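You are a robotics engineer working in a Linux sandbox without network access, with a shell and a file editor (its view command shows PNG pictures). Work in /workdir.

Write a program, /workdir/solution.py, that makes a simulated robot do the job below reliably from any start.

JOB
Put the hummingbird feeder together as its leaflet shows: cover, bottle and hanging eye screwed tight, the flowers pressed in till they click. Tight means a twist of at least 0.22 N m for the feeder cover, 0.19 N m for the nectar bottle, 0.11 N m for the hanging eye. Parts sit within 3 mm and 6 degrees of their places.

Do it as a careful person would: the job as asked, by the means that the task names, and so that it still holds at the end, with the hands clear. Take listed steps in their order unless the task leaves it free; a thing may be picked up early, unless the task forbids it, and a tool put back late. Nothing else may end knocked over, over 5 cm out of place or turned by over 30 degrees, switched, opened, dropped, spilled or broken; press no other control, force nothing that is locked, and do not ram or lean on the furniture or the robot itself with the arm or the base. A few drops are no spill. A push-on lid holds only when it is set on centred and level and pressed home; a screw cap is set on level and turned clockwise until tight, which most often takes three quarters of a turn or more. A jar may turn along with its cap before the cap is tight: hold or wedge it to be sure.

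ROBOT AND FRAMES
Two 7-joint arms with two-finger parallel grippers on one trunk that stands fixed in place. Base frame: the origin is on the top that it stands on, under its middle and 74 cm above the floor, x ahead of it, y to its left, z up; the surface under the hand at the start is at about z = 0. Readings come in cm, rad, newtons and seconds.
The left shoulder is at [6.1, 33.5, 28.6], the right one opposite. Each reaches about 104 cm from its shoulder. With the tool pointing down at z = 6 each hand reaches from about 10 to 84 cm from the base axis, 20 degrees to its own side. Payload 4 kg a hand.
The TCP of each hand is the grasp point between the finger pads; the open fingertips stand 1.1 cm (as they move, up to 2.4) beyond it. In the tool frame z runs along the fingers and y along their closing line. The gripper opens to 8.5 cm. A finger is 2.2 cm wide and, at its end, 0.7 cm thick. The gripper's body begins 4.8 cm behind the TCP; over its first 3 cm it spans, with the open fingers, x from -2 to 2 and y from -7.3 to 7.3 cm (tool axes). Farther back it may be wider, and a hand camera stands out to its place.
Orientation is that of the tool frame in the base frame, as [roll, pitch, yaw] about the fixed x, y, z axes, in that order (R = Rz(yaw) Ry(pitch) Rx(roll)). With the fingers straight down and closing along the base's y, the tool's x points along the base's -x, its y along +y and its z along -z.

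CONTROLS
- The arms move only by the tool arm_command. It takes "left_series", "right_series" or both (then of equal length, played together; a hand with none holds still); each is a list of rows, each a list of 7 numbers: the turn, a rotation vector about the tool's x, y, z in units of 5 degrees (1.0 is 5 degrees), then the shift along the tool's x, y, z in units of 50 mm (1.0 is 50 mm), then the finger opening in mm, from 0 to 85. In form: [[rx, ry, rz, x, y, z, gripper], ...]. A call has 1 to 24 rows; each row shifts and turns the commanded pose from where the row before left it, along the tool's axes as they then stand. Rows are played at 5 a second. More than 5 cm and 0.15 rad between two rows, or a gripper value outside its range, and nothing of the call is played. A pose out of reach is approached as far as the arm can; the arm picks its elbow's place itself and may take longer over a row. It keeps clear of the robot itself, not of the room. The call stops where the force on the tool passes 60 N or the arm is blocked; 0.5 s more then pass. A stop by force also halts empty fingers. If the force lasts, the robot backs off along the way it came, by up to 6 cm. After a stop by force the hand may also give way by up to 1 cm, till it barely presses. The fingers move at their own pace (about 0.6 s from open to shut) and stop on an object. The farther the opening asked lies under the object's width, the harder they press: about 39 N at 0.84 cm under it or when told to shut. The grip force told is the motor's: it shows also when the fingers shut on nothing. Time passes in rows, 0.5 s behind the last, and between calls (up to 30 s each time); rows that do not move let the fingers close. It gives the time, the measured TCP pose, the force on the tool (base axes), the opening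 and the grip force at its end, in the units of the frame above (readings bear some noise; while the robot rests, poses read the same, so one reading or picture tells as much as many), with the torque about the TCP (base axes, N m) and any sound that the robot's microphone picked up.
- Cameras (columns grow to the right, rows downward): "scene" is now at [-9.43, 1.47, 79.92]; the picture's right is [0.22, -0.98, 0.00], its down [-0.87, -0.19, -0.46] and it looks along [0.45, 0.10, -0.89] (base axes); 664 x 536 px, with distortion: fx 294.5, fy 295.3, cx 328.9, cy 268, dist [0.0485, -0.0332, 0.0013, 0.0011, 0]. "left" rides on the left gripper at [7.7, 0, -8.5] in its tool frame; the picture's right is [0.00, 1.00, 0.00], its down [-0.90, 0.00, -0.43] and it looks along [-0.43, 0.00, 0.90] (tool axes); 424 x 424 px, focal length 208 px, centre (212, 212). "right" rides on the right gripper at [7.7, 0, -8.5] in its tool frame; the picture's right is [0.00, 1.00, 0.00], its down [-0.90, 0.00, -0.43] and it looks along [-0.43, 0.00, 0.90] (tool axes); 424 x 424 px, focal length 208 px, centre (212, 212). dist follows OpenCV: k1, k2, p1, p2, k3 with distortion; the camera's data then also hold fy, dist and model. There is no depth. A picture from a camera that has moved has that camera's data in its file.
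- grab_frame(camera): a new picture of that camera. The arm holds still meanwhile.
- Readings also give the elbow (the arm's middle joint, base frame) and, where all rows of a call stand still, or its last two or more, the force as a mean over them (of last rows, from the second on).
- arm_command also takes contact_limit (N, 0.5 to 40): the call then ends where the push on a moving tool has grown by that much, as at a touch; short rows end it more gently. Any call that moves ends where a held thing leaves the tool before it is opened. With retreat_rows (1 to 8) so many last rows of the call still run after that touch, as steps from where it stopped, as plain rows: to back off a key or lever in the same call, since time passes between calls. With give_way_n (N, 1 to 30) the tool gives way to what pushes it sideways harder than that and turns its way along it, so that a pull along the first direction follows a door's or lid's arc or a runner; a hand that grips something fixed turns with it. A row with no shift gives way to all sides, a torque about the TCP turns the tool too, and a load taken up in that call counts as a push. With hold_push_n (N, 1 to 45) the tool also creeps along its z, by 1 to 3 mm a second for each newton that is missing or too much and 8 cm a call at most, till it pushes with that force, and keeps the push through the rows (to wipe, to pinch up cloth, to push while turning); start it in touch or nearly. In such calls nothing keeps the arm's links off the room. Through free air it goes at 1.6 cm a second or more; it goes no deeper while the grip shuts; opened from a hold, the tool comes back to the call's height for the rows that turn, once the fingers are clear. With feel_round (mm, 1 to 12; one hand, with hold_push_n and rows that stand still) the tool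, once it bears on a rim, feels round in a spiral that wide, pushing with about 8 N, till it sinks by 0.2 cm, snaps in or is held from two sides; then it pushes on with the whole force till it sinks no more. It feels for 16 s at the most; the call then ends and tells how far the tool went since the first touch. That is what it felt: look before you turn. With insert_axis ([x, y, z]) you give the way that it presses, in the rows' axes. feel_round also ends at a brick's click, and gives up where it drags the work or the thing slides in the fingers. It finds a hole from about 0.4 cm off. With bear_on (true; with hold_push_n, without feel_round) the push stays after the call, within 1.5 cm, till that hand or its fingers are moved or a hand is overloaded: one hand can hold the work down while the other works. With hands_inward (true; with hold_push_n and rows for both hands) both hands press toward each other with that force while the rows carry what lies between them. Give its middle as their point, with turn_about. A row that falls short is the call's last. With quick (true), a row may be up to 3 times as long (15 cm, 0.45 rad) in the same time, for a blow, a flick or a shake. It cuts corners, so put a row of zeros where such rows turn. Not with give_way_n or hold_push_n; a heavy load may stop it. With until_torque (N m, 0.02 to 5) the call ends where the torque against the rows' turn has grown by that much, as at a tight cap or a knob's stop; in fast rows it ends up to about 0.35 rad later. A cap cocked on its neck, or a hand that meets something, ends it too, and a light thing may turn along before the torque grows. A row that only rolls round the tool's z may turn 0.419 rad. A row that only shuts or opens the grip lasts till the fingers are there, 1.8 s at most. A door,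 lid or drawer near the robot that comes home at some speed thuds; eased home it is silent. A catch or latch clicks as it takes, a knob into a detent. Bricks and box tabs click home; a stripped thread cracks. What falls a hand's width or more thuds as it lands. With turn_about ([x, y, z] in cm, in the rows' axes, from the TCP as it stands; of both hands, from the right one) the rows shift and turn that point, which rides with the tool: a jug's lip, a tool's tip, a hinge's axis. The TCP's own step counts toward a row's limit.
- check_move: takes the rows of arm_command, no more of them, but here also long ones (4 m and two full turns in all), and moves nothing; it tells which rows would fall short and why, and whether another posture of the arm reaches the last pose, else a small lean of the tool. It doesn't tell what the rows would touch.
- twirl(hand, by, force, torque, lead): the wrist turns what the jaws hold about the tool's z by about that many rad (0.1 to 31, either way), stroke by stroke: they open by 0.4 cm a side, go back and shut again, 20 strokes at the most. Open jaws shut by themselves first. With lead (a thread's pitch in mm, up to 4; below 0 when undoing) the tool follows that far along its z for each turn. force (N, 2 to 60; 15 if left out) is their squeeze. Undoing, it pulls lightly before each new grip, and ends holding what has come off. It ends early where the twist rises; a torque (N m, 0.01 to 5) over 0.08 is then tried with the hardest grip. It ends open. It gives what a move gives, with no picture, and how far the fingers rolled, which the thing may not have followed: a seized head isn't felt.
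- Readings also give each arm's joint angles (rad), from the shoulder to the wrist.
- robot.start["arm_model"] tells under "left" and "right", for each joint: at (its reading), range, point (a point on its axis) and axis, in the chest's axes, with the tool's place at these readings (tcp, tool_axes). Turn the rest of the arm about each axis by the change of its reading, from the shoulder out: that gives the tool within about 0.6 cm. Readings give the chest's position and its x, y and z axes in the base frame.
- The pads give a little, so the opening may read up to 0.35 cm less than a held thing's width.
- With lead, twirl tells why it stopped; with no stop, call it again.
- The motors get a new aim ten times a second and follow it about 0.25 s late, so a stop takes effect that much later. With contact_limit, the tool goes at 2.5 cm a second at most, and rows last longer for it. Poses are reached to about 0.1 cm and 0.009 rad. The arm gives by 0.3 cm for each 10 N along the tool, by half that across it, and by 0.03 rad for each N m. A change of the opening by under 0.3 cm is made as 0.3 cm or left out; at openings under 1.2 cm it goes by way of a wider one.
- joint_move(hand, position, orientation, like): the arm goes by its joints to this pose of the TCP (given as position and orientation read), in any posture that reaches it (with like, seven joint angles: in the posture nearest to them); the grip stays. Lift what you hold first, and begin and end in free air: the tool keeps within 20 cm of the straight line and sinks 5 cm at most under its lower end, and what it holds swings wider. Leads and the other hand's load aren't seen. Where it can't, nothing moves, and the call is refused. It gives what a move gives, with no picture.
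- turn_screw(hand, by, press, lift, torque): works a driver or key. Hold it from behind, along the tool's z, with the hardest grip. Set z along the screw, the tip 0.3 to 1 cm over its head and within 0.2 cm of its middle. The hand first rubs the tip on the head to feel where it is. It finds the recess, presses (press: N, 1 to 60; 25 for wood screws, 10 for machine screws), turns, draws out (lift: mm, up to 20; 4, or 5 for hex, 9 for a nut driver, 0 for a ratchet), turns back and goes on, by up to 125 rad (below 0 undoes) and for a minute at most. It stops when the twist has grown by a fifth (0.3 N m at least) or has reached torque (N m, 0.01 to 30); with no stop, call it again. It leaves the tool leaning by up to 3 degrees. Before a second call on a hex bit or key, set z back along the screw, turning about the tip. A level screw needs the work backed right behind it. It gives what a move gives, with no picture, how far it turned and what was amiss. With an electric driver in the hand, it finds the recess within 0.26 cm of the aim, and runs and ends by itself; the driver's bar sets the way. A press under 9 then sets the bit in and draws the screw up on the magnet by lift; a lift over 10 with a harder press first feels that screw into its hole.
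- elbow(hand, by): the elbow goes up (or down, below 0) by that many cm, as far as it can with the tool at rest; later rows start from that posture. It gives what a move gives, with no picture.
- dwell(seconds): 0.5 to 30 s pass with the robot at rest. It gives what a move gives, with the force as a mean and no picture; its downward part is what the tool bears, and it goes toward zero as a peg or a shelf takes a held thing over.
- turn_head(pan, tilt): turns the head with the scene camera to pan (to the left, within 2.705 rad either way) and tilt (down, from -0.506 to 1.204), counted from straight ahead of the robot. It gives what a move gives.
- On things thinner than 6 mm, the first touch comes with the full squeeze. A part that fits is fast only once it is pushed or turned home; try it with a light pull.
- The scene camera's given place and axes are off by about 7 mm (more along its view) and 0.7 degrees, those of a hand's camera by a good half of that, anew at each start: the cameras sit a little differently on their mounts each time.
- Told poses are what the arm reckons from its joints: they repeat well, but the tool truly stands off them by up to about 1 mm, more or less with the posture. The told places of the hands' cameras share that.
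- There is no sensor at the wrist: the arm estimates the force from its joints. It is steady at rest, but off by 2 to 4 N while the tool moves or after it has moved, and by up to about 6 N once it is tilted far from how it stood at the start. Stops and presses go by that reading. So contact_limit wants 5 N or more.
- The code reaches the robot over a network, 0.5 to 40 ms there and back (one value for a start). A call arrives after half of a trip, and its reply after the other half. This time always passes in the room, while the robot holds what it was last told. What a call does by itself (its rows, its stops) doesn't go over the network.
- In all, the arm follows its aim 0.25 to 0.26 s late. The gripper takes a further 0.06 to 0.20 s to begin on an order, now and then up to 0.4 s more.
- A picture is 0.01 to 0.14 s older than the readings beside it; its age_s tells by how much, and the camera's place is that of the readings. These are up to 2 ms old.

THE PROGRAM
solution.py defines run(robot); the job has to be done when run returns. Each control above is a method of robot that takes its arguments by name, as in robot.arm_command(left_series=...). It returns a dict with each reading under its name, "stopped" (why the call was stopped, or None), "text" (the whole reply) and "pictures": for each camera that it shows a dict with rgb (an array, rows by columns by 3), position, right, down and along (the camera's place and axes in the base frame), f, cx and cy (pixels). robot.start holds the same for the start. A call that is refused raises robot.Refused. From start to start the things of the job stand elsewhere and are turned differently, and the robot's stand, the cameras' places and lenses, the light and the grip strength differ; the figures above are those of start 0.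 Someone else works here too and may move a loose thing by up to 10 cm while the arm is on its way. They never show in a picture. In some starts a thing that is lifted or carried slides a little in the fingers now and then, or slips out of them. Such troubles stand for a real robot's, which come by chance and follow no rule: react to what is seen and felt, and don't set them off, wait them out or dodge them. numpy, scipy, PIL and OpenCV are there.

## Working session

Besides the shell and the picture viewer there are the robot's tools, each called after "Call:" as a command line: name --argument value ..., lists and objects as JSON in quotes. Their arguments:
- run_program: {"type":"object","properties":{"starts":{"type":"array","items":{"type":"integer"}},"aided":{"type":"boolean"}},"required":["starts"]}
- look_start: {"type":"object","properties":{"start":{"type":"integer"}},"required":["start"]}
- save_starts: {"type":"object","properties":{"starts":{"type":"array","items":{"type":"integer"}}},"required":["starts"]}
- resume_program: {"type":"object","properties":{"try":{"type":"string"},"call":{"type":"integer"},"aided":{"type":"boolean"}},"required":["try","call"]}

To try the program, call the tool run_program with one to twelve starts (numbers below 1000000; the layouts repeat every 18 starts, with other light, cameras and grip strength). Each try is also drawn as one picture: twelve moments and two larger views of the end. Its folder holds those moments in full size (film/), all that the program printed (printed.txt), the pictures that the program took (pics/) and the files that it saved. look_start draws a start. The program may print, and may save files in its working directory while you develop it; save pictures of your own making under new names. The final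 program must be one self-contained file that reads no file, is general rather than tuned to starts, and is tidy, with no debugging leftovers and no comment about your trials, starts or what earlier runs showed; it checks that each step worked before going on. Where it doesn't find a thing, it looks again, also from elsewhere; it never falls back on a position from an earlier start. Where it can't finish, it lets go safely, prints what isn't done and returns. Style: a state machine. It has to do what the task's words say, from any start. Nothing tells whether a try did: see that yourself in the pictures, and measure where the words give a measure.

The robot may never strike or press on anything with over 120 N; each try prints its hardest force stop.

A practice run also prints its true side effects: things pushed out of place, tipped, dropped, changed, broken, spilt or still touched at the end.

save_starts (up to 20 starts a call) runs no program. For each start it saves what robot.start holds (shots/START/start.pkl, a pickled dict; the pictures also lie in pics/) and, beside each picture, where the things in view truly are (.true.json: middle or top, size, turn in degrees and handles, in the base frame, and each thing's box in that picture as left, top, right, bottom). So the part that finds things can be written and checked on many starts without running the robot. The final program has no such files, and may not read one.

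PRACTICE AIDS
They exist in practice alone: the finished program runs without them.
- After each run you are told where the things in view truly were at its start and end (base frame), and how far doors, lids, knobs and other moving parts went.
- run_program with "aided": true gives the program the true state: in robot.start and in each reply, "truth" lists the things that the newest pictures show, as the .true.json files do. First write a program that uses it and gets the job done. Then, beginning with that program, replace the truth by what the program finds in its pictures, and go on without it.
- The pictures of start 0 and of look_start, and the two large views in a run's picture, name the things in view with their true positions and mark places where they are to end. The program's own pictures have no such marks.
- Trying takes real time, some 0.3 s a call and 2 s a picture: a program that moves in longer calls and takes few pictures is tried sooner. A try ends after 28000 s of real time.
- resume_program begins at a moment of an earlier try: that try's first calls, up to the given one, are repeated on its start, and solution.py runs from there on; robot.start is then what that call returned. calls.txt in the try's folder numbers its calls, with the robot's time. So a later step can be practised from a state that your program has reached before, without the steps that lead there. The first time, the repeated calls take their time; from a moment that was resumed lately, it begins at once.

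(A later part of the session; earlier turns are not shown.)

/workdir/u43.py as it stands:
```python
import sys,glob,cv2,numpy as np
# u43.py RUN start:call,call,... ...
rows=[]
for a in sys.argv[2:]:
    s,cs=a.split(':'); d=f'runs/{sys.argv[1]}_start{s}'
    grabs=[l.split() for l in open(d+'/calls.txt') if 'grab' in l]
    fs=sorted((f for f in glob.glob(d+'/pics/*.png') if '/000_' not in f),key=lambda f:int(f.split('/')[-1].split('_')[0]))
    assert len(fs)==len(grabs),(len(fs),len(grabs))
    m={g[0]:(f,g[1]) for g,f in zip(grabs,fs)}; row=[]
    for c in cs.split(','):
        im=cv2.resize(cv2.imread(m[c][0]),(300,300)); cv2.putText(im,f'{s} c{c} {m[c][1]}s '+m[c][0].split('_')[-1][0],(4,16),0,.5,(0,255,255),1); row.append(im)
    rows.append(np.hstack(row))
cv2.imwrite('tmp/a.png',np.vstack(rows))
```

Call:
run_program --starts '[156,157,158,159,160,161,163,164,172,173,177,179]'

```text
start 156: the program ran to its end; ended at 977 s after 646 calls; force stops 0; side effects: none; picture: runs/044_start156/film.png
truly, at the start (base frame, cm): perch ring middle [37.5, 29.5, 1.4], turned -90.0 degrees; ant moat middle [31.2, -20.7, 2.0], turned -6.0 degrees; feeder cover middle [17.5, -8.5, 2.6], turned 55.0 degrees; feeding flower middle [14.2, 37.1, 2.1], turned -141.0 degrees; feeding flower middle [16.8, 32.5, 2.1], turned 149.0 degrees; feeding flower middle [12.1, 24.6, 1.2], turned -54.0 degrees; feeding flower middle [18.1, 26.1, 2.1], turned -46.0 degrees; feeding flower middle [14.5, 17.3, 2.1], turned 160.0 degrees; nectar bottle middle [42.4, -24.0, 9.3], turned -90.0 degrees; hanging eye middle [42.4, -17.5, 1.6], turned -119.0 degrees; orange t-shirt middle [36.9, 53.2, 3.8], its own corners (two of the hem, then the upper outer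 ends) [[35.4, 51.2, 0.5], [36.2, 56.3, 0.6], [33.4, 61.6, 0.5], [42.0, 48.6, 0.5]], the middle of its top edge [36.5, 55.8, 7.4], 18% lying open; wash basket middle [31.9, 54.0, 2.8], turned -90.0 degrees; hummingbird feeder leaflet middle [58.6, 8.8, 13.3], turned -91.0 degrees; dryer ball middle [19.7, 49.5, 3.2], turned -90.0 degrees; teal board middle [30.9, 6.0, 1.3], turned -90.0 degrees; nectar basin middle [26.4, 8.5, 2.6], turned -90.0 degrees
truly, at the end (base frame, cm): perch ring middle [26.8, 9.1, 2.0], turned -57.0 degrees; ant moat middle [26.9, 9.2, 19.1], turned -11.0 degrees; feeder cover middle [26.9, 9.1, 5.0], turned 44.0 degrees; feeding flower middle [22.6, 9.9, 4.7], turned -144.0 degrees; feeding flower middle [24.8, 5.3, 4.7], turned -170.0 degrees; feeding flower middle [29.8, 6.0, 4.7], turned -57.0 degrees; feeding flower middle [26.3, 13.4, 4.7], turned -24.0 degrees; nectar bottle middle [26.9, 9.1, 13.1], turned 89.0 degrees; hanging eye middle [26.8, 9.1, 22.6], turned -60.0 degrees; dryer ball middle [19.7, 49.5, 3.2], turned -90.0 degrees; orange t-shirt middle [36.9, 53.2, 3.8], its own corners (two of the hem, then the upper outer ends) [[35.4, 51.2, 0.5], [36.2, 56.3, 0.6], [33.4, 61.6, 0.5], [42.0, 48.6, 0.5]], the middle of its top edge [36.5, 55.8, 7.4], 18% lying open; wash basket middle [31.9, 54.0, 2.8], turned -90.0 degrees; wooden tray middle [19.0, -38.0, 1.6], turned -90.0 degrees; folded teal t-shirt middle [39.0, -41.3, 3.1], turned -89.0 degrees; folded blue t-shirt middle [38.8, -41.0, 1.0], turned -91.0 degrees
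step: look the table over
step: put the perch ring over the basin
step: set the cover on
step: screw the cover tight
step: press the flowers in
step: press the flowers in
step: press the flowers in
step: press the flowers in
step: press the flowers in
step: set the bottle in
step: screw the bottle tight
step: put the ant moat over the stud
step: set the hanging eye on
step: screw the hanging eye tight
step: check the feeder
the feeder is put together

start 157: the program ran to its end; ended at 889 s after 620 calls; force stops 0; side effects: none; picture: runs/044_start157/film.png
truly, at the start (base frame, cm): perch ring middle [37.5, 29.5, 1.4], turned -90.0 degrees; ant moat middle [33.9, -17.2, 2.0], turned -90.0 degrees; feeder cover middle [21.6, -13.1, 2.6], turned 76.0 degrees; feeding flower middle [18.3, 21.3, 2.1], turned -2.0 degrees; feeding flower middle [18.0, 30.5, 2.1], turned -90.0 degrees; feeding flower middle [25.9, 24.7, 2.1], turned 136.0 degrees; feeding flower middle [22.8, 20.5, 2.1], turned 85.0 degrees; feeding flower middle [12.9, 12.8, 1.2], turned 134.0 degrees; nectar bottle middle [42.4, -24.0, 9.3], turned -90.0 degrees; hanging eye middle [35.1, -22.9, 1.6], turned 116.0 degrees; hummingbird feeder leaflet middle [58.3, 6.0, 13.3], turned -90.0 degrees; orange t-shirt middle [36.9, 53.2, 3.8], its own corners (two of the hem, then the upper outer ends) [[35.4, 51.2, 0.5], [36.2, 56.3, 0.6], [33.4, 61.6, 0.5], [42.0, 48.6, 0.5]], the middle of its top edge [36.5, 55.8, 7.4], 18% lying open; wash basket middle [31.9, 54.0, 2.8], turned -90.0 degrees; citrus press middle [85.0, 19.0, 27.5], turned 0.0 degrees; teal board middle [30.9, 6.0, 1.3], turned -90.0 degrees; nectar basin middle [26.4, 8.5, 2.6], turned -90.0 degrees
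truly, at the end (base frame, cm): perch ring middle [26.6, 9.1, 2.0], turned -43.0 degrees; ant moat middle [26.6, 9.0, 19.1], turned -75.0 degrees; feeder cover middle [26.6, 9.0, 5.0], turned 83.0 degrees; feeding flower middle [22.8, 6.9, 4.7], turned -41.0 degrees; feeding flower middle [27.4, 4.8, 4.7], turned 159.0 degrees; feeding flower middle [28.4, 12.9, 4.7], turned 77.0 degrees; feeding flower middle [23.4, 11.9, 4.7], turned 149.0 degrees; nectar bottle middle [26.6, 9.0, 13.1], turned 93.0 degrees; hanging eye middle [26.6, 9.0, 22.6], turned -60.0 degrees; dryer ball middle [19.7, 49.5, 3.2], turned -90.0 degrees; orange t-shirt middle [36.9, 53.2, 3.8], its own corners (two of the hem, then the upper outer ends) [[35.4, 51.2, 0.5], [36.2, 56.3, 0.6], [33.4, 61.6, 0.5], [42.0, 48.6, 0.5]], the middle of its top edge [36.5, 55.8, 7.4], 18% lying open; wash basket middle [31.9, 54.0, 2.8], turned -90.0 degrees; folded teal t-shirt middle [39.0, -41.3, 3.1], turned -89.0 degrees; wooden tray middle [19.0, -38.0, 1.6], turned -90.0 degrees; folded blue t-shirt middle [38.8, -41.0, 1.0], turned -91.0 degrees
step: look the table over
step: put the perch ring over the basin
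step: set the cover on
step: screw the cover tight
step: press the flowers in
step: press the flowers in
step: press the flowers in
step: press the flowers in
step: press the flowers in
step: set the bottle in
step: screw the bottle tight
step: put the ant moat over the stud
step: set the hanging eye on
step: screw the hanging eye tight
step: check the feeder
the feeder is put together

start 158: the program ran to its end; ended at 958 s after 622 calls; force stops 0; side effects: none; picture: runs/044_start158/film.png
truly, at the start (base frame, cm): perch ring middle [37.5, 29.5, 1.4], turned -90.0 degrees; ant moat middle [31.5, -21.0, 2.0], turned 0.0 degrees; feeder cover middle [16.0, -6.5, 2.6], turned -8.0 degrees; feeding flower middle [18.0, 20.1, 2.1], turned -85.0 degrees; feeding flower middle [15.7, 35.0, 2.1], turned -5.0 degrees; feeding flower middle [19.0, 27.0, 2.1], turned -142.0 degrees; feeding flower middle [12.8, 3.7, 1.2], turned 75.0 degrees; feeding flower middle [14.7, 24.7, 2.1], turned -7.0 degrees; nectar bottle middle [42.4, -24.0, 9.3], turned -90.0 degrees; hanging eye middle [28.1, -14.2, 1.6], turned 26.0 degrees; hummingbird feeder leaflet middle [58.3, 6.0, 13.3], turned -90.0 degrees; teal board middle [30.9, 6.0, 1.3], turned -90.0 degrees; nectar basin middle [26.4, 8.5, 2.6], turned -90.0 degrees; orange t-shirt middle [36.9, 53.2, 3.8], its own corners (two of the hem, then the upper outer ends) [[35.4, 51.2, 0.5], [36.2, 56.3, 0.6], [33.4, 61.6, 0.5], [42.0, 48.6, 0.5]], the middle of its top edge [36.5, 55.8, 7.4], 18% lying open; wash basket middle [31.9, 54.0, 2.8], turned -90.0 degrees; citrus press middle [85.0, 19.0, 27.5], turned 0.0 degrees
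truly, at the end (base frame, cm): perch ring middle [26.6, 9.1, 2.0], turned -53.0 degrees; ant moat middle [26.6, 9.2, 19.1], turned 0.0 degrees; feeder cover middle [26.6, 9.2, 5.0], turned -13.0 degrees; feeding flower middle [29.8, 12.0, 4.7], turned -43.0 degrees; feeding flower middle [24.9, 13.1, 4.7], turned -1.0 degrees; feeding flower middle [25.6, 5.0, 4.7], turned -88.0 degrees; feeding flower middle [30.3, 6.9, 4.7], turned 63.0 degrees; feeding flower middle [22.3, 8.8, 4.7], turned -34.0 degrees; nectar bottle middle [26.6, 9.2, 13.1], turned 88.0 degrees; hanging eye middle [26.6, 9.2, 22.6], turned -69.0 degrees; orange t-shirt middle [36.9, 53.2, 3.8], its own corners (two of the hem, then the upper outer ends) [[35.4, 51.2, 0.5], [36.2, 56.3, 0.6], [33.4, 61.6, 0.5], [42.0, 48.6, 0.5]], the middle of its top edge [36.5, 55.8, 7.4], 18% lying open; wash basket middle [31.9, 54.0, 2.8], turned -90.0 degrees; wooden tray middle [19.0, -38.0, 1.6], turned -90.0 degrees; folded teal t-shirt middle [39.0, -41.3, 3.1], turned -89.0 degrees; folded blue t-shirt middle [38.8, -41.0, 1.0], turned -91.0 degrees
step: look the table over
step: put the perch ring over the basin
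step: set the cover on
step: screw the cover tight
step: press the flowers in
step: press the flowers in
step: press the flowers in
step: press the flowers in
step: press the flowers in
step: set the bottle in
step: screw the bottle tight
step: put the ant moat over the stud
step: set the hanging eye on
step: screw the hanging eye tight
step: check the feeder
the feeder is put together

start 159: the program ran to its end; ended at 873 s after 597 calls; force stops 0; side effects: none; picture: runs/044_start159/film.png
truly, at the start (base frame, cm): perch ring middle [37.5, 39.5, 1.4], turned -90.0 degrees; ant moat middle [29.2, 3.5, 2.0], turned 25.0 degrees; feeder cover middle [16.6, -1.5, 2.6], turned -6.0 degrees; feeding flower middle [18.0, 49.0, 2.1], turned -123.0 degrees; feeding flower middle [16.6, 37.4, 2.1], turned -175.0 degrees; feeding flower middle [13.5, 26.4, 1.2], turned -177.0 degrees; feeding flower middle [22.6, 36.8, 2.1], turned -75.0 degrees; feeding flower middle [18.6, 32.6, 2.1], turned -103.0 degrees; nectar bottle middle [42.4, -14.0, 9.3], turned -90.0 degrees; hanging eye middle [33.4, -15.0, 3.3], turned -90.0 degrees; teal board middle [30.9, 16.0, 1.3], turned -90.0 degrees; orange t-shirt middle [36.9, 63.2, 3.8], its own corners (two of the hem, then the upper outer ends) [[35.4, 61.2, 0.5], [36.2, 66.4, 0.6], [33.3, 71.6, 0.5], [42.0, 58.6, 0.5]], the middle of its top edge [36.5, 65.8, 7.4], 18% lying open; hummingbird feeder leaflet middle [58.8, 16.7, 13.3], turned -91.0 degrees; nectar basin middle [26.4, 18.5, 2.6], turned -90.0 degrees; wash basket middle [31.9, 64.0, 2.8], turned -90.0 degrees; dryer ball middle [19.7, 59.5, 3.2], turned -90.0 degrees
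truly, at the end (base frame, cm): perch ring middle [26.6, 19.3, 2.0], turned -104.0 degrees; ant moat middle [26.7, 19.2, 19.1], turned 25.0 degrees; feeder cover middle [26.6, 19.2, 5.0], turned -13.0 degrees; feeding flower middle [22.3, 18.8, 4.7], turned -64.0 degrees; feeding flower middle [24.9, 23.2, 4.7], turned -180.0 degrees; feeding flower middle [30.3, 17.1, 4.7], turned 174.0 degrees; feeding flower middle [25.7, 15.0, 4.7], turned 140.0 degrees; nectar bottle middle [26.6, 19.2, 13.1], turned 83.0 degrees; hanging eye middle [26.6, 19.3, 22.6], turned -110.0 degrees; dryer ball middle [19.7, 59.5, 3.2], turned -90.0 degrees; orange t-shirt middle [36.9, 63.2, 3.8], its own corners (two of the hem, then the upper outer ends) [[35.4, 61.2, 0.5], [36.2, 66.4, 0.6], [33.3, 71.6, 0.5], [42.0, 58.6, 0.5]], the middle of its top edge [36.5, 65.8, 7.4], 18% lying open; wash basket middle [31.9, 64.0, 2.8], turned -90.0 degrees; folded teal t-shirt middle [39.0, -31.3, 3.1], turned -89.0 degrees; wooden tray middle [19.0, -28.0, 1.6], turned -90.0 degrees; folded blue t-shirt middle [38.8, -31.0, 1.0], turned -91.0 degrees
truly, parts that move: press lever turns from -85 (shut) to 13 (open) degrees: -85 at the start, -85 to -85 on the way, -85 at the end
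step: look the table over
step: put the perch ring over the basin
step: set the cover on
step: screw the cover tight
step: press the flowers in
step: press the flowers in
step: press the flowers in
step: press the flowers in
step: press the flowers in
step: set the bottle in
step: screw the bottle tight
step: put the ant moat over the stud
step: set the hanging eye on
step: screw the hanging eye tight
step: check the feeder
the feeder is put together

start 160: the program ran to its end; ended at 1213 s after 821 calls; force stops 0; side effects: none; picture: runs/044_start160/film.png
truly, at the start (base frame, cm): perch ring middle [37.5, 29.5, 1.4], turned -90.0 degrees; ant moat middle [33.9, -17.2, 2.0], turned -90.0 degrees; feeder cover middle [21.1, -9.5, 2.6], turned 56.0 degrees; feeding flower middle [17.6, 39.7, 2.1], turned 127.0 degrees; feeding flower middle [13.5, 33.0, 1.2], turned 32.0 degrees; feeding flower middle [16.5, 25.7, 2.1], turned 63.0 degrees; feeding flower middle [12.3, 11.3, 1.2], turned -57.0 degrees; feeding flower middle [15.2, 4.0, 2.1], turned -78.0 degrees; nectar bottle middle [42.4, -24.0, 9.3], turned -90.0 degrees; hanging eye middle [30.5, -24.2, 1.6], turned -15.0 degrees; orange t-shirt middle [36.9, 53.2, 3.8], its own corners (two of the hem, then the upper outer ends) [[35.4, 51.2, 0.5], [36.2, 56.3, 0.6], [33.4, 61.6, 0.5], [42.0, 48.6, 0.5]], the middle of its top edge [36.5, 55.8, 7.4], 18% lying open; wash basket middle [31.9, 54.0, 2.8], turned -90.0 degrees; hummingbird feeder leaflet middle [58.3, 6.0, 13.3], turned -90.0 degrees; teal board middle [30.9, 6.0, 1.3], turned -90.0 degrees; nectar basin middle [26.4, 8.5, 2.6], turned -90.0 degrees
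truly, at the end (base frame, cm): perch ring middle [26.1, 8.8, 2.0], turned -46.0 degrees; ant moat middle [26.1, 8.8, 19.1], turned -87.0 degrees; feeder cover middle [26.1, 8.8, 5.0], turned 50.0 degrees; feeding flower middle [25.1, 13.0, 4.7], turned 156.0 degrees; feeding flower middle [29.4, 6.1, 4.7], turned 1.0 degrees; feeding flower middle [21.8, 9.1, 4.7], turned 53.0 degrees; feeding flower middle [24.5, 4.8, 4.7], turned -58.0 degrees; nectar bottle middle [26.1, 8.8, 13.1], turned 66.0 degrees; hanging eye middle [26.1, 8.8, 22.6], turned -51.0 degrees; orange t-shirt middle [36.9, 53.2, 3.8], its own corners (two of the hem, then the upper outer ends) [[35.4, 51.2, 0.5], [36.2, 56.3, 0.6], [33.4, 61.6, 0.5], [42.0, 48.6, 0.5]], the middle of its top edge [36.5, 55.8, 7.4], 18% lying open; wash basket middle [31.9, 54.0, 2.8], turned -90.0 degrees; folded teal t-shirt middle [39.0, -41.3, 3.1], turned -89.0 degrees; wooden tray middle [19.0, -38.0, 1.6], turned -90.0 degrees; folded blue t-shirt middle [38.8, -41.0, 1.0], turned -91.0 degrees
step: look the table over
step: put the perch ring over the basin
step: set the cover on
step: screw the cover tight
step: press the flowers in
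setback: the fingers shut to 0.0 cm at the flower
step: recover
step: look the table over
step: press the flowers in
setback: the part slipped out of the fingers
step: recover
step: look the table over
step: press the flowers in
step: press the flowers in
step: press the flowers in
step: press the flowers in
step: press the flowers in
step: set the bottle in
step: screw the bottle tight
step: put the ant moat over the stud
step: set the hanging eye on
step: screw the hanging eye tight
step: check the feeder
the feeder is put together

start 161: the program ran to its end; ended at 951 s after 655 calls; force stops 0; side effects: none; picture: runs/044_start161/film.png
truly, at the start (base frame, cm): perch ring middle [37.5, 39.5, 1.4], turned -90.0 degrees; ant moat middle [27.8, 2.1, 2.0], turned -167.0 degrees; feeder cover middle [13.6, -12.4, 2.6], turned -177.0 degrees; feeding flower middle [16.1, 33.9, 2.1], turned 103.0 degrees; feeding flower middle [25.9, 46.7, 2.1], turned -147.0 degrees; feeding flower middle [19.3, 48.1, 2.1], turned -150.0 degrees; feeding flower middle [15.9, 26.3, 2.1], turned -102.0 degrees; nectar bottle middle [49.9, -10.6, 3.3], turned 18.0 degrees; hanging eye middle [33.4, -15.0, 3.3], turned -90.0 degrees; teal board middle [30.9, 16.0, 1.3], turned -90.0 degrees; nectar basin middle [26.4, 18.5, 2.6], turned -90.0 degrees; hummingbird feeder leaflet middle [58.3, 16.0, 13.3], turned -90.0 degrees; orange t-shirt middle [36.9, 63.2, 3.8], its own corners (two of the hem, then the upper outer ends) [[35.4, 61.2, 0.5], [36.2, 66.3, 0.6], [33.4, 71.6, 0.5], [42.0, 58.6, 0.5]], the middle of its top edge [36.5, 65.8, 7.4], 18% lying open; wash basket middle [31.9, 64.0, 2.8], turned -90.0 degrees; dryer ball middle [19.7, 59.5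, 3.2], turned -90.0 degrees; folded teal t-shirt middle [39.0, -31.3, 3.1], turned -89.0 degrees
truly, at the end (base frame, cm): perch ring middle [25.8, 19.0, 2.0], turned -113.0 degrees; ant moat middle [25.9, 18.9, 19.1], turned -159.0 degrees; feeder cover middle [25.9, 18.9, 5.0], turned -44.0 degrees; feeding flower middle [22.0, 20.8, 4.7], turned 99.0 degrees; feeding flower middle [22.9, 15.8, 4.7], turned -52.0 degrees; feeding flower middle [27.9, 15.1, 4.7], turned -121.0 degrees; feeding flower middle [30.1, 19.7, 4.7], turned -106.0 degrees; feeding flower middle [26.5, 23.2, 4.7], turned 43.0 degrees; nectar bottle middle [25.9, 18.9, 13.1], turned -77.0 degrees; hanging eye middle [25.9, 18.9, 22.6], turned -118.0 degrees; dryer ball middle [19.7, 59.5, 3.2], turned -90.0 degrees; orange t-shirt middle [36.9, 63.2, 3.8], its own corners (two of the hem, then the upper outer ends) [[35.4, 61.2, 0.5], [36.2, 66.3, 0.6], [33.4, 71.6, 0.5], [42.0, 58.6, 0.5]], the middle of its top edge [36.5, 65.8, 7.4], 18% lying open; wash basket middle [31.9, 64.0, 2.8], turned -90.0 degrees; folded teal t-shirt middle [39.0, -31.3, 3.1], turned -89.0 degrees; wooden tray middle [19.0, -28.0, 1.6], turned -90.0 degrees; folded blue t-shirt middle [38.8, -31.0, 1.0], turned -91.0 degrees
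step: look the table over
step: put the perch ring over the basin
step: set the cover on
step: screw the cover tight
step: press the flowers in
step: press the flowers in
step: press the flowers in
step: press the flowers in
step: press the flowers in
step: set the bottle in
step: screw the bottle tight
step: put the ant moat over the stud
step: set the hanging eye on
step: screw the hanging eye tight
step: check the feeder
the feeder is put together

start 163: the program ran to its end; ended at 1006 s after 684 calls; force stops 0; side effects: none; picture: runs/044_start163/film.png
truly, at the start (base frame, cm): perch ring middle [42.5, 44.5, 1.4], turned -90.0 degrees; ant moat middle [35.9, 11.8, 2.0], turned -20.0 degrees; feeder cover middle [23.3, 2.8, 2.6], turned -172.0 degrees; feeding flower middle [27.9, 50.4, 2.1], turned -11.0 degrees; feeding flower middle [23.0, 47.8, 2.1], turned 141.0 degrees; feeding flower middle [16.7, 35.4, 1.2], turned -107.0 degrees; feeding flower middle [22.3, 39.4, 2.1], turned 149.0 degrees; feeding flower middle [25.6, 55.3, 2.1], turned 179.0 degrees; nectar bottle middle [58.4, -5.5, 2.8], turned 35.0 degrees; hanging eye middle [46.7, -1.9, 1.6], turned 162.0 degrees; orange t-shirt middle [41.9, 68.2, 3.8], its own corners (two of the hem, then the upper outer ends) [[40.4, 66.2, 0.5], [41.2, 71.3, 0.6], [38.4, 76.6, 0.5], [47.0, 63.6, 0.5]], the middle of its top edge [41.5, 70.8, 7.4], 18% lying open; wash basket middle [36.9, 69.0, 2.8], turned -90.0 degrees; teal board middle [35.9, 21.0, 1.3], turned -90.0 degrees; nectar basin middle [31.4, 23.5, 2.6], turned -90.0 degrees; dryer ball middle [24.7, 64.5, 3.2], turned -90.0 degrees; folded teal t-shirt middle [44.0, -26.3, 3.1], turned -89.0 degrees
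truly, at the end (base frame, cm): perch ring middle [31.3, 23.7, 2.0], turned -120.0 degrees; ant moat middle [31.3, 23.8, 19.1], turned -25.0 degrees; feeder cover middle [31.4, 23.7, 5.0], turned -173.0 degrees; feeding flower middle [35.3, 25.5, 4.7], turned -91.0 degrees; feeding flower middle [30.9, 28.0, 4.7], turned 147.0 degrees; feeding flower middle [27.1, 24.6, 4.7], turned -102.0 degrees; feeding flower middle [34.3, 20.6, 4.7], turned 153.0 degrees; feeding flower middle [29.2, 20.0, 4.7], turned 165.0 degrees; nectar bottle middle [31.4, 23.7, 13.1], turned -120.0 degrees; hanging eye middle [31.4, 23.7, 22.6], turned 162.0 degrees; dryer ball middle [24.7, 64.5, 3.2], turned -90.0 degrees; orange t-shirt middle [41.9, 68.2, 3.8], its own corners (two of the hem, then the upper outer ends) [[40.4, 66.2, 0.5], [41.2, 71.3, 0.6], [38.4, 76.6, 0.5], [47.0, 63.6, 0.5]], the middle of its top edge [41.5, 70.8, 7.4], 18% lying open; wash basket middle [36.9, 69.0, 2.8], turned -90.0 degrees
step: look the table over
step: put the perch ring over the basin
step: set the cover on
step: screw the cover tight
step: press the flowers in
step: press the flowers in
step: press the flowers in
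step: press the flowers in
step: press the flowers in
step: set the bottle in
setback: no way to put the nectar bottle down
step: recover
step: look the table over
step: set the bottle in
step: screw the bottle tight
step: put the ant moat over the stud
step: set the hanging eye on
step: screw the hanging eye tight
step: check the feeder
the feeder is put together

start 164: the program ran to its end; ended at 963 s after 653 calls; force stops 0; side effects: none; picture: runs/044_start164/film.png
truly, at the start (base frame, cm): perch ring middle [42.5, 44.5, 1.4], turned -90.0 degrees; ant moat middle [34.3, 8.8, 2.0], turned 91.0 degrees; feeder cover middle [21.2, -4.0, 2.6], turned 80.0 degrees; feeding flower middle [24.0, 43.8, 2.1], turned -4.0 degrees; feeding flower middle [29.9, 51.7, 2.1], turned -177.0 degrees; feeding flower middle [17.4, 14.0, 1.2], turned -44.0 degrees; feeding flower middle [22.1, 21.7, 2.1], turned 177.0 degrees; nectar bottle middle [50.5, -1.6, 3.7], turned 73.0 degrees; hanging eye middle [40.6, -11.3, 1.6], turned -164.0 degrees; orange t-shirt middle [41.9, 68.2, 3.8], its own corners (two of the hem, then the upper outer ends) [[40.4, 66.2, 0.5], [41.2, 71.3, 0.6], [38.4, 76.6, 0.5], [47.0, 63.6, 0.5]], the middle of its top edge [41.5, 70.8, 7.4], 18% lying open; wash basket middle [36.9, 69.0, 2.8], turned -90.0 degrees; dryer ball middle [24.7, 64.5, 3.2], turned -90.0 degrees; teal board middle [35.9, 21.0, 1.3], turned -90.0 degrees; nectar basin middle [31.4, 23.5, 2.6], turned -90.0 degrees; folded teal t-shirt middle [44.0, -26.3, 3.1], turned -89.0 degrees; hummingbird feeder leaflet middle [63.3, 21.0, 13.3], turned -90.0 degrees
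truly, at the end (base frame, cm): perch ring middle [31.5, 24.2, 2.0], turned -127.0 degrees; ant moat middle [31.5, 24.1, 19.1], turned 89.0 degrees; feeder cover middle [31.5, 24.2, 5.0], turned 56.0 degrees; feeding flower middle [35.1, 21.8, 4.7], turned 58.0 degrees; feeding flower middle [30.4, 20.0, 4.7], turned 143.0 degrees; feeding flower middle [27.2, 24.0, 4.7], turned -44.0 degrees; feeding flower middle [30.0, 28.2, 4.7], turned 116.0 degrees; feeding flower middle [34.9, 26.8, 4.7], turned 85.0 degrees; nectar bottle middle [31.5, 24.2, 13.1], turned -73.0 degrees; hanging eye middle [31.5, 24.2, 22.6], turned 162.0 degrees; dryer ball middle [24.7, 64.5, 3.2], turned -90.0 degrees; orange t-shirt middle [41.9, 68.2, 3.8], its own corners (two of the hem, then the upper outer ends) [[40.4, 66.2, 0.5], [41.2, 71.3, 0.6], [38.4, 76.6, 0.5], [47.0, 63.6, 0.5]], the middle of its top edge [41.5, 70.8, 7.4], 18% lying open; wash basket middle [36.9, 69.0, 2.8], turned -90.0 degrees
step: look the table over
step: put the perch ring over the basin
step: set the cover on
step: screw the cover tight
step: press the flowers in
step: press the flowers in
step: press the flowers in
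step: press the flowers in
step: press the flowers in
step: set the bottle in
step: screw the bottle tight
step: put the ant moat over the stud
step: set the hanging eye on
step: screw the hanging eye tight
step: check the feeder
the feeder is put together

start 172: the program ran to its end; ended at 1024 s after 688 calls; force stops 0; side effects: none; picture: runs/044_start172/film.png
truly, at the start (base frame, cm): perch ring middle [42.5, 47.1, 1.4], turned 179.0 degrees; ant moat middle [33.5, 6.6, 2.0], turned 116.0 degrees; feeder cover middle [19.2, -7.0, 2.6], turned -156.0 degrees; feeding flower middle [24.7, 47.5, 2.1], turned 1.0 degrees; feeding flower middle [21.7, 32.4, 2.1], turned -83.0 degrees; feeding flower middle [21.6, 37.2, 2.1], turned 150.0 degrees; feeding flower middle [21.0, 51.7, 2.1], turned -36.0 degrees; feeding flower middle [20.5, 21.8, 2.1], turned 168.0 degrees; nectar bottle middle [52.6, -7.6, 3.8], turned 85.0 degrees; hanging eye middle [45.7, -6.0, 1.6], turned -92.0 degrees; orange t-shirt middle [41.9, 68.2, 3.8], its own corners (two of the hem, then the upper outer ends) [[40.4, 66.2, 0.5], [41.2, 71.3, 0.6], [38.4, 76.6, 0.5], [47.0, 63.6, 0.5]], the middle of its top edge [41.5, 70.8, 7.4], 18% lying open; dryer ball middle [24.7, 64.5, 3.2], turned -90.0 degrees; wash basket middle [36.9, 69.0, 2.8], turned -90.0 degrees; teal board middle [35.9, 21.0, 1.3], turned -90.0 degrees; nectar basin middle [31.4, 23.5, 2.6], turned -90.0 degrees; hummingbird feeder leaflet middle [63.3, 21.0, 13.3], turned -90.0 degrees
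truly, at the end (base frame, cm): perch ring middle [31.1, 24.0, 2.0], turned 164.0 degrees; ant moat middle [31.2, 24.0, 19.1], turned 115.0 degrees; feeder cover middle [31.2, 24.0, 5.0], turned -150.0 degrees; feeding flower middle [34.1, 27.2, 4.7], turned -92.0 degrees; feeding flower middle [30.7, 19.7, 4.7], turned -103.0 degrees; feeding flower middle [35.1, 22.2, 4.7], turned 163.0 degrees; feeding flower middle [29.1, 27.7, 4.7], turned 14.0 degrees; feeding flower middle [27.0, 23.1, 4.7], turned 166.0 degrees; nectar bottle middle [31.2, 24.0, 13.1], turned -42.0 degrees; hanging eye middle [31.2, 24.0, 22.6], turned 156.0 degrees; dryer ball middle [24.7, 64.5, 3.2], turned -90.0 degrees; orange t-shirt middle [41.9, 68.2, 3.8], its own corners (two of the hem, then the upper outer ends) [[40.4, 66.2, 0.5], [41.2, 71.3, 0.6], [38.4, 76.6, 0.5], [47.0, 63.6, 0.5]], the middle of its top edge [41.5, 70.8, 7.4], 18% lying open; wash basket middle [36.9, 69.0, 2.8], turned -90.0 degrees
step: look the table over
step: put the perch ring over the basin
step: set the cover on
step: screw the cover tight
step: press the flowers in
step: press the flowers in
step: press the flowers in
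step: press the flowers in
step: press the flowers in
step: set the bottle in
step: screw the bottle tight
step: put the ant moat over the stud
step: set the hanging eye on
step: screw the hanging eye tight
step: check the feeder
the feeder is put together

start 173: the program ran to its end; ended at 1684 s after 986 calls; force stops 0; side effects: none; picture: runs/044_start173/film.png
truly, at the start (base frame, cm): perch ring middle [37.5, 29.5, 1.4], turned -90.0 degrees; ant moat middle [33.9, -17.2, 2.0], turned -90.0 degrees; feeder cover middle [22.5, -16.6, 2.6], turned -82.0 degrees; feeding flower middle [14.4, 9.1, 2.1], turned 167.0 degrees; feeding flower middle [15.7, 32.5, 2.1], turned 131.0 degrees; feeding flower middle [15.5, -4.9, 2.1], turned -60.0 degrees; feeding flower middle [12.2, 25.8, 1.2], turned -89.0 degrees; feeding flower middle [18.9, 39.3, 2.1], turned 133.0 degrees; nectar bottle middle [46.3, -18.8, 3.7], turned 74.0 degrees; hanging eye middle [48.8, -26.3, 0.9], turned -9.0 degrees; hummingbird feeder leaflet middle [58.3, 6.0, 13.3], turned -90.0 degrees; teal board middle [30.9, 6.0, 1.3], turned -90.0 degrees; orange t-shirt middle [36.9, 53.2, 3.8], its own corners (two of the hem, then the upper outer ends) [[35.4, 51.2, 0.5], [36.2, 56.3, 0.6], [33.4, 61.6, 0.5], [42.0, 48.6, 0.5]], the middle of its top edge [36.5, 55.8, 7.4], 18% lying open; nectar basin middle [26.4, 8.5, 2.6], turned -90.0 degrees; wash basket middle [31.9, 54.0, 2.8], turned -90.0 degrees; dryer ball middle [19.7, 49.5, 3.2], turned -90.0 degrees
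truly, at the end (base frame, cm): perch ring middle [26.4, 8.4, 2.0], turned 165.0 degrees; ant moat middle [33.9, -17.2, 2.0], turned -90.0 degrees; feeder cover middle [26.4, 8.4, 5.0], turned -88.0 degrees; feeding flower middle [25.0, 12.4, 4.7], turned 170.0 degrees; feeding flower middle [22.1, 8.3, 4.7], turned 164.0 degrees; feeding flower middle [25.2, 4.3, 4.7], turned -55.0 degrees; feeding flower middle [25.0, 41.2, 1.3], turned -1.0 degrees; feeding flower middle [30.0, 6.0, 4.7], turned -178.0 degrees; nectar bottle middle [46.3, -18.8, 3.7], turned 74.0 degrees; hanging eye middle [48.8, -26.3, 0.9], turned -8.0 degrees; dryer ball middle [19.7, 49.5, 3.2], turned -90.0 degrees; orange t-shirt middle [36.9, 53.2, 3.8], its own corners (two of the hem, then the upper outer ends) [[35.4, 51.2, 0.5], [36.2, 56.3, 0.6], [33.4, 61.6, 0.5], [42.0, 48.6, 0.5]], the middle of its top edge [36.5, 55.8, 7.4], 18% lying open; wash basket middle [31.9, 54.0, 2.8], turned -90.0 degrees; wooden tray middle [19.0, -38.0, 1.6], turned -90.0 degrees; folded teal t-shirt middle [39.0, -41.3, 3.1], turned -89.0 degrees; folded blue t-shirt middle [38.8, -41.0, 1.0], turned -91.0 degrees
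step: look the table over
step: put the perch ring over the basin
step: set the cover on
step: screw the cover tight
step: press the flowers in
step: press the flowers in
step: press the flowers in
step: press the flowers in
step: press the flowers in
setback: the part slipped out of the fingers
step: recover
step: look the table over
step: press the flowers in
setback: the fingers shut to 0.0 cm at the flower
step: recover
step: look the table over
step: press the flowers in
setback: the fingers met something at the flower
step: recover
step: look the table over
step: press the flowers in
setback: no arm gets to the flower
step: recover
step: look the table over
step: press the flowers in
setback: no arm gets to the flower
step: recover
step: look the table over
step: press the flowers in
setback: no arm gets to the flower
step: recover
step: look the table over
step: press the flowers in
setback: no arm gets to the flower
not done: press the flowers in, set the bottle in, screw the bottle tight, put the ant moat over the stud, set the hanging eye on, screw the hanging eye tight

start 177: the program ran to its end; ended at 1041 s after 684 calls; force stops 0; side effects: none; picture: runs/044_start177/film.png
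truly, at the start (base frame, cm): perch ring middle [37.5, 39.5, 1.4], turned -90.0 degrees; ant moat middle [29.2, 3.5, 2.0], turned 25.0 degrees; feeder cover middle [16.6, -1.5, 2.6], turned -6.0 degrees; feeding flower middle [16.6, 37.4, 2.1], turned -175.0 degrees; feeding flower middle [13.5, 26.4, 1.2], turned -177.0 degrees; feeding flower middle [22.6, 36.8, 2.1], turned -75.0 degrees; feeding flower middle [18.6, 32.6, 2.1], turned -103.0 degrees; nectar bottle middle [42.4, -14.0, 9.3], turned -90.0 degrees; hanging eye middle [33.4, -15.0, 3.3], turned -90.0 degrees; orange t-shirt middle [36.9, 63.2, 3.8], its own corners (two of the hem, then the upper outer ends) [[35.4, 61.2, 0.5], [36.2, 66.3, 0.6], [33.4, 71.6, 0.5], [42.0, 58.6, 0.5]], the middle of its top edge [36.5, 65.8, 7.4], 18% lying open; wash basket middle [31.9, 64.0, 2.8], turned -90.0 degrees; dryer ball middle [19.7, 59.5, 3.2], turned -90.0 degrees; hummingbird feeder leaflet middle [58.8, 16.6, 13.3], turned -91.0 degrees; teal board middle [30.9, 16.0, 1.3], turned -90.0 degrees; nectar basin middle [26.4, 18.5, 2.6], turned -90.0 degrees
truly, at the end (base frame, cm): perch ring middle [26.4, 18.7, 2.0], turned -101.0 degrees; ant moat middle [26.4, 18.7, 19.1], turned 28.0 degrees; feeder cover middle [26.4, 18.7, 5.0], turned -10.0 degrees; feeding flower middle [22.1, 18.1, 4.7], turned -64.0 degrees; feeding flower middle [24.4, 22.5, 4.7], turned -179.0 degrees; feeding flower middle [30.2, 16.7, 4.7], turned 177.0 degrees; feeding flower middle [25.7, 14.4, 4.7], turned 33.0 degrees; nectar bottle middle [26.4, 18.7, 13.1], turned 86.0 degrees; hanging eye middle [26.4, 18.7, 22.6], turned -84.0 degrees; dryer ball middle [19.7, 59.5, 3.2], turned -90.0 degrees; orange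 t-shirt middle [36.9, 63.2, 3.8], its own corners (two of the hem, then the upper outer ends) [[35.4, 61.2, 0.5], [36.2, 66.3, 0.6], [33.4, 71.6, 0.5], [42.0, 58.6, 0.5]], the middle of its top edge [36.5, 65.8, 7.4], 18% lying open; wash basket middle [31.9, 64.0, 2.8], turned -90.0 degrees; folded teal t-shirt middle [39.0, -31.3, 3.1], turned -89.0 degrees; wooden tray middle [19.0, -28.0, 1.6], turned -90.0 degrees; folded blue t-shirt middle [38.8, -31.0, 1.0], turned -91.0 degrees
truly, parts that move: press lever turns from -85 (shut) to 13 (open) degrees: -85 at the start, -85 to -85 on the way, -85 at the end
step: look the table over
step: put the perch ring over the basin
step: set the cover on
step: screw the cover tight
step: press the flowers in
step: press the flowers in
step: press the flowers in
step: press the flowers in
step: press the flowers in
step: set the bottle in
step: screw the bottle tight
step: put the ant moat over the stud
step: set the hanging eye on
setback: the part slipped out of the fingers
step: recover
step: look the table over
step: set the hanging eye on
step: screw the hanging eye tight
step: check the feeder
the feeder is put together

start 179: the program ran to its end; ended at 988 s after 663 calls; force stops 0; side effects: none; picture: runs/044_start179/film.png
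truly, at the start (base frame, cm): perch ring middle [37.5, 39.5, 1.4], turned -90.0 degrees; ant moat middle [27.8, 2.1, 2.0], turned -167.0 degrees; feeder cover middle [13.6, -12.4, 2.6], turned -177.0 degrees; feeding flower middle [16.1, 33.9, 2.1], turned 103.0 degrees; feeding flower middle [25.9, 46.7, 2.1], turned -147.0 degrees; feeding flower middle [15.9, 26.3, 2.1], turned -102.0 degrees; nectar bottle middle [49.9, -10.6, 3.3], turned 18.0 degrees; hanging eye middle [33.4, -15.0, 3.3], turned -90.0 degrees; orange t-shirt middle [36.9, 63.2, 3.8], its own corners (two of the hem, then the upper outer ends) [[35.4, 61.2, 0.5], [36.2, 66.3, 0.6], [33.4, 71.6, 0.5], [42.0, 58.6, 0.5]], the middle of its top edge [36.5, 65.8, 7.4], 18% lying open; wash basket middle [31.9, 64.0, 2.8], turned -90.0 degrees; teal board middle [30.9, 16.0, 1.3], turned -90.0 degrees; hummingbird feeder leaflet middle [58.3, 16.0, 13.3], turned -90.0 degrees; nectar basin middle [26.4, 18.5, 2.6], turned -90.0 degrees; dryer ball middle [19.7, 59.5, 3.2], turned -90.0 degrees; folded teal t-shirt middle [39.0, -31.3, 3.1], turned -89.0 degrees; folded blue t-shirt middle [38.8, -31.0, 1.0], turned -91.0 degrees
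truly, at the end (base frame, cm): perch ring middle [26.4, 18.8, 2.0], turned -126.0 degrees; ant moat middle [26.4, 18.8, 19.1], turned 178.0 degrees; feeder cover middle [26.4, 18.8, 5.0], turned -42.0 degrees; feeding flower middle [30.6, 19.7, 4.7], turned 108.0 degrees; feeding flower middle [23.5, 15.6, 4.7], turned -53.0 degrees; feeding flower middle [28.6, 15.1, 4.7], turned -121.0 degrees; feeding flower middle [22.5, 20.5, 4.7], turned -107.0 degrees; feeding flower middle [26.9, 23.1, 4.7], turned 40.0 degrees; nectar bottle middle [26.4, 18.8, 13.1], turned -73.0 degrees; hanging eye middle [26.4, 18.8, 22.6], turned 173.0 degrees; dryer ball middle [19.7, 59.5, 3.2], turned -90.0 degrees; orange t-shirt middle [36.9, 63.2, 3.8], its own corners (two of the hem, then the upper outer ends) [[35.4, 61.2, 0.5], [36.2, 66.3, 0.6], [33.4, 71.6, 0.5], [42.0, 58.6, 0.5]], the middle of its top edge [36.5, 65.8, 7.4], 18% lying open; wash basket middle [31.9, 64.0, 2.8], turned -90.0 degrees; folded teal t-shirt middle [39.0, -31.3, 3.1], turned -89.0 degrees; wooden tray middle [19.0, -28.0, 1.6], turned -90.0 degrees; folded blue t-shirt middle [38.8, -31.0, 1.0], turned -91.0 degrees
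step: look the table over
step: put the perch ring over the basin
step: set the cover on
step: screw the cover tight
step: press the flowers in
step: press the flowers in
step: press the flowers in
step: press the flowers in
step: press the flowers in
step: set the bottle in
step: screw the bottle tight
step: put the ant moat over the stud
step: set the hanging eye on
setback: the left arm did not arrive
step: recover
step: look the table over
step: set the hanging eye on
step: screw the hanging eye tight
step: check the feeder
the feeder is put together
```

```bash
cd /workdir && grep grab runs/044_start173/calls.txt | awk '$2>440 {printf "%s:%s ", $1,$2}'; echo; ls runs/044_start173/film
```

```text
309:452.0 311:453.5 319:459.8 324:464.1 326:465.3 341:500.3 343:501.9 355:511.7 369:531.1 374:537.6 377:543.5 380:545.0 386:557.8 389:559.3 394:573.6 397:576.5 400:580.5 405:599.2 415:623.6 417:625.1 421:628.7 425:631.8 427:633.0 431:636.0 435:639.9 437:641.1 449:653.1 452:654.5 455:657.0 458:659.2 465:673.7 470:679.7 475:692.4 478:693.9 481:696.7 484:700.6 489:721.5 492:724.2 495:725.6 503:748.9 508:754.1 512:764.8 520:782.5 523:797.9 527:808.1 532:823.4 534:824.6 542:831.8 545:833.2 550:846.4 558:869.1 561:874.0 564:877.2 567:879.5 570:884.1 574:891.8 578:905.8 580:907.0 587:912.6 595:938.0 597:940.1 691:1023.5 694:1038.7 697:1040.5 702:1063.4 705:1065.6 710:1071.5 713:1073.0 720:1086.6 723:1088.0 728:1100.6 731:1102.0 734:1104.7 737:1108.6 742:1130.5 745:1133.2 748:1134.7 756:1157.7 759:1159.1 763:1169.8 767:1182.1 770:1183.5 773:1186.7 776:1188.3 782:1201.1 785:1202.5 790:1215.5 795:1244.2 800:1253.0 805:1272.5 808:1274.0 813:1286.5 816:1287.9 825:1321.6 828:1323.0 833:1329.2 836:1330.7 839:1335.4 843:1343.2 847:1360.5 850:1362.1 854:1372.8 863:1396.2 866:1398.8 869:1400.2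 873:1412.4 876:1413.8 881:1427.1 889:1449.8 894:1456.5 898:1466.2 901:1467.8 905:1490.7 908:1493.1 913:1516.5 916:1518.7 919:1522.5 922:1524.6 929:1539.0 932:1542.0 937:1554.6 940:1556.1 943:1558.8 946:1562.7 951:1584.9 954:1587.8 957:1589.9 965:1614.5 968:1615.9 972:1626.7 976:1650.7 979:1653.7 
00_0s.png
01_41s.png
02_106s.png
03_173s.png
04_271s.png
05_381s.png
06_591s.png
07_815s.png
08_1005s.png
09_1182s.png
10_1484s.png
11_1684s.png
```

View /workdir/runs/044_start173/film.png

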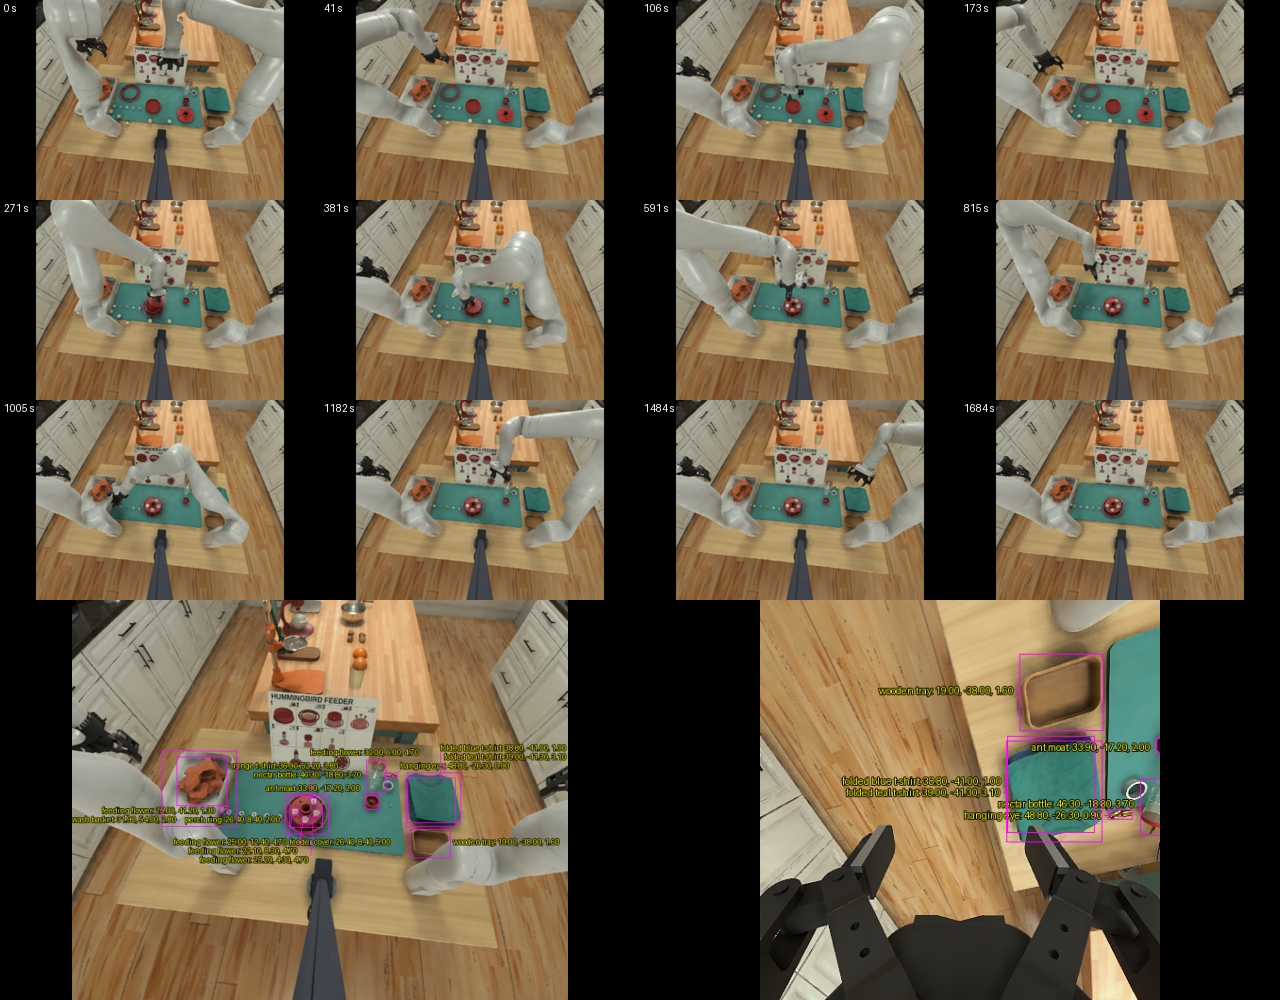

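```bash
cd /workdir && python3 u43.py 044 173:458,465,470,475 173:527,532,534,542 173:587,595,597,691 173:795,800,894,889 && awk '$1>=595 && $1<=692 {printf "%s:%s:%s ", $1,$2,substr($4,1,4)}' runs/044_start173/calls.txt | cut -c1-1500
```

```text
595:938.0:grab 596:940.1:arm_ 597:940.1:grab 598:941.1:arm_ 599:941.8:arm_ 600:942.5:arm_ 601:943.2:arm_ 602:943.9:arm_ 603:944.6:arm_ 604:946.1:arm_ 605:946.8:arm_ 606:947.5:arm_ 607:948.2:arm_ 608:948.9:arm_ 609:950.7:arm_ 610:951.4:arm_ 611:952.1:arm_ 612:952.8:arm_ 613:954.7:arm_ 614:955.6:arm_ 615:956.3:arm_ 616:957.0:arm_ 617:957.8:arm_ 618:958.5:arm_ 619:959.2:arm_ 620:959.9:arm_ 621:962.1:arm_ 622:963.0:arm_ 623:963.9:arm_ 624:964.6:arm_ 625:965.3:arm_ 626:966.1:arm_ 627:966.8:arm_ 628:967.5:arm_ 629:969.4:arm_ 630:970.1:arm_ 631:970.8:arm_ 632:972.4:arm_ 633:973.1:arm_ 634:973.8:arm_ 635:974.7:arm_ 636:975.4:arm_ 637:976.1:arm_ 638:976.8:arm_ 639:977.5:arm_ 640:979.2:arm_ 641:979.9:arm_ 642:980.6:arm_ 643:981.3:arm_ 644:982.0:arm_ 645:982.7:arm_ 646:983.4:arm_ 647:984.1:arm_ 648:986.1:arm_ 649:987.0:arm_ 650:987.7:arm_ 651:988.4:arm_ 652:989.1:arm_ 653:989.8:arm_ 654:991.3:arm_ 655:992.0:arm_ 656:992.7:arm_ 657:993.4:arm_ 658:994.1:arm_ 659:994.8:arm_ 660:995.5:arm_ 661:996.2:arm_ 662:998.0:arm_ 663:998.7:arm_ 664:999.4:arm_ 665:1000.1:arm_ 666:1000.8:arm_ 667:1001.5:arm_ 668:1002.4:arm_ 669:1004.2:arm_ 670:1005.1:arm_ 671:1005.8:arm_ 672:1006.5:arm_ 673:1007.2:arm_ 674:1007.9:arm_ 675:1008.6:arm_ 676:1009.3:arm_ 677:1011.1:arm_ 678:1011.8:arm_ 679:1012.5:arm_ 680:1013.3:arm_ 681:1014.0:arm_ 682:1014.7:arm_ 683:1015.4:arm_ 684:1016.3:arm_ 685:1018.6:arm_ 686:1019.5:arm_ 687:1020.6:arm_ 688:1022.0:chec 689:1023.5:arm_ 690:1023.5:chec 691:1023.5:grab 692:1037.8:chec 
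```

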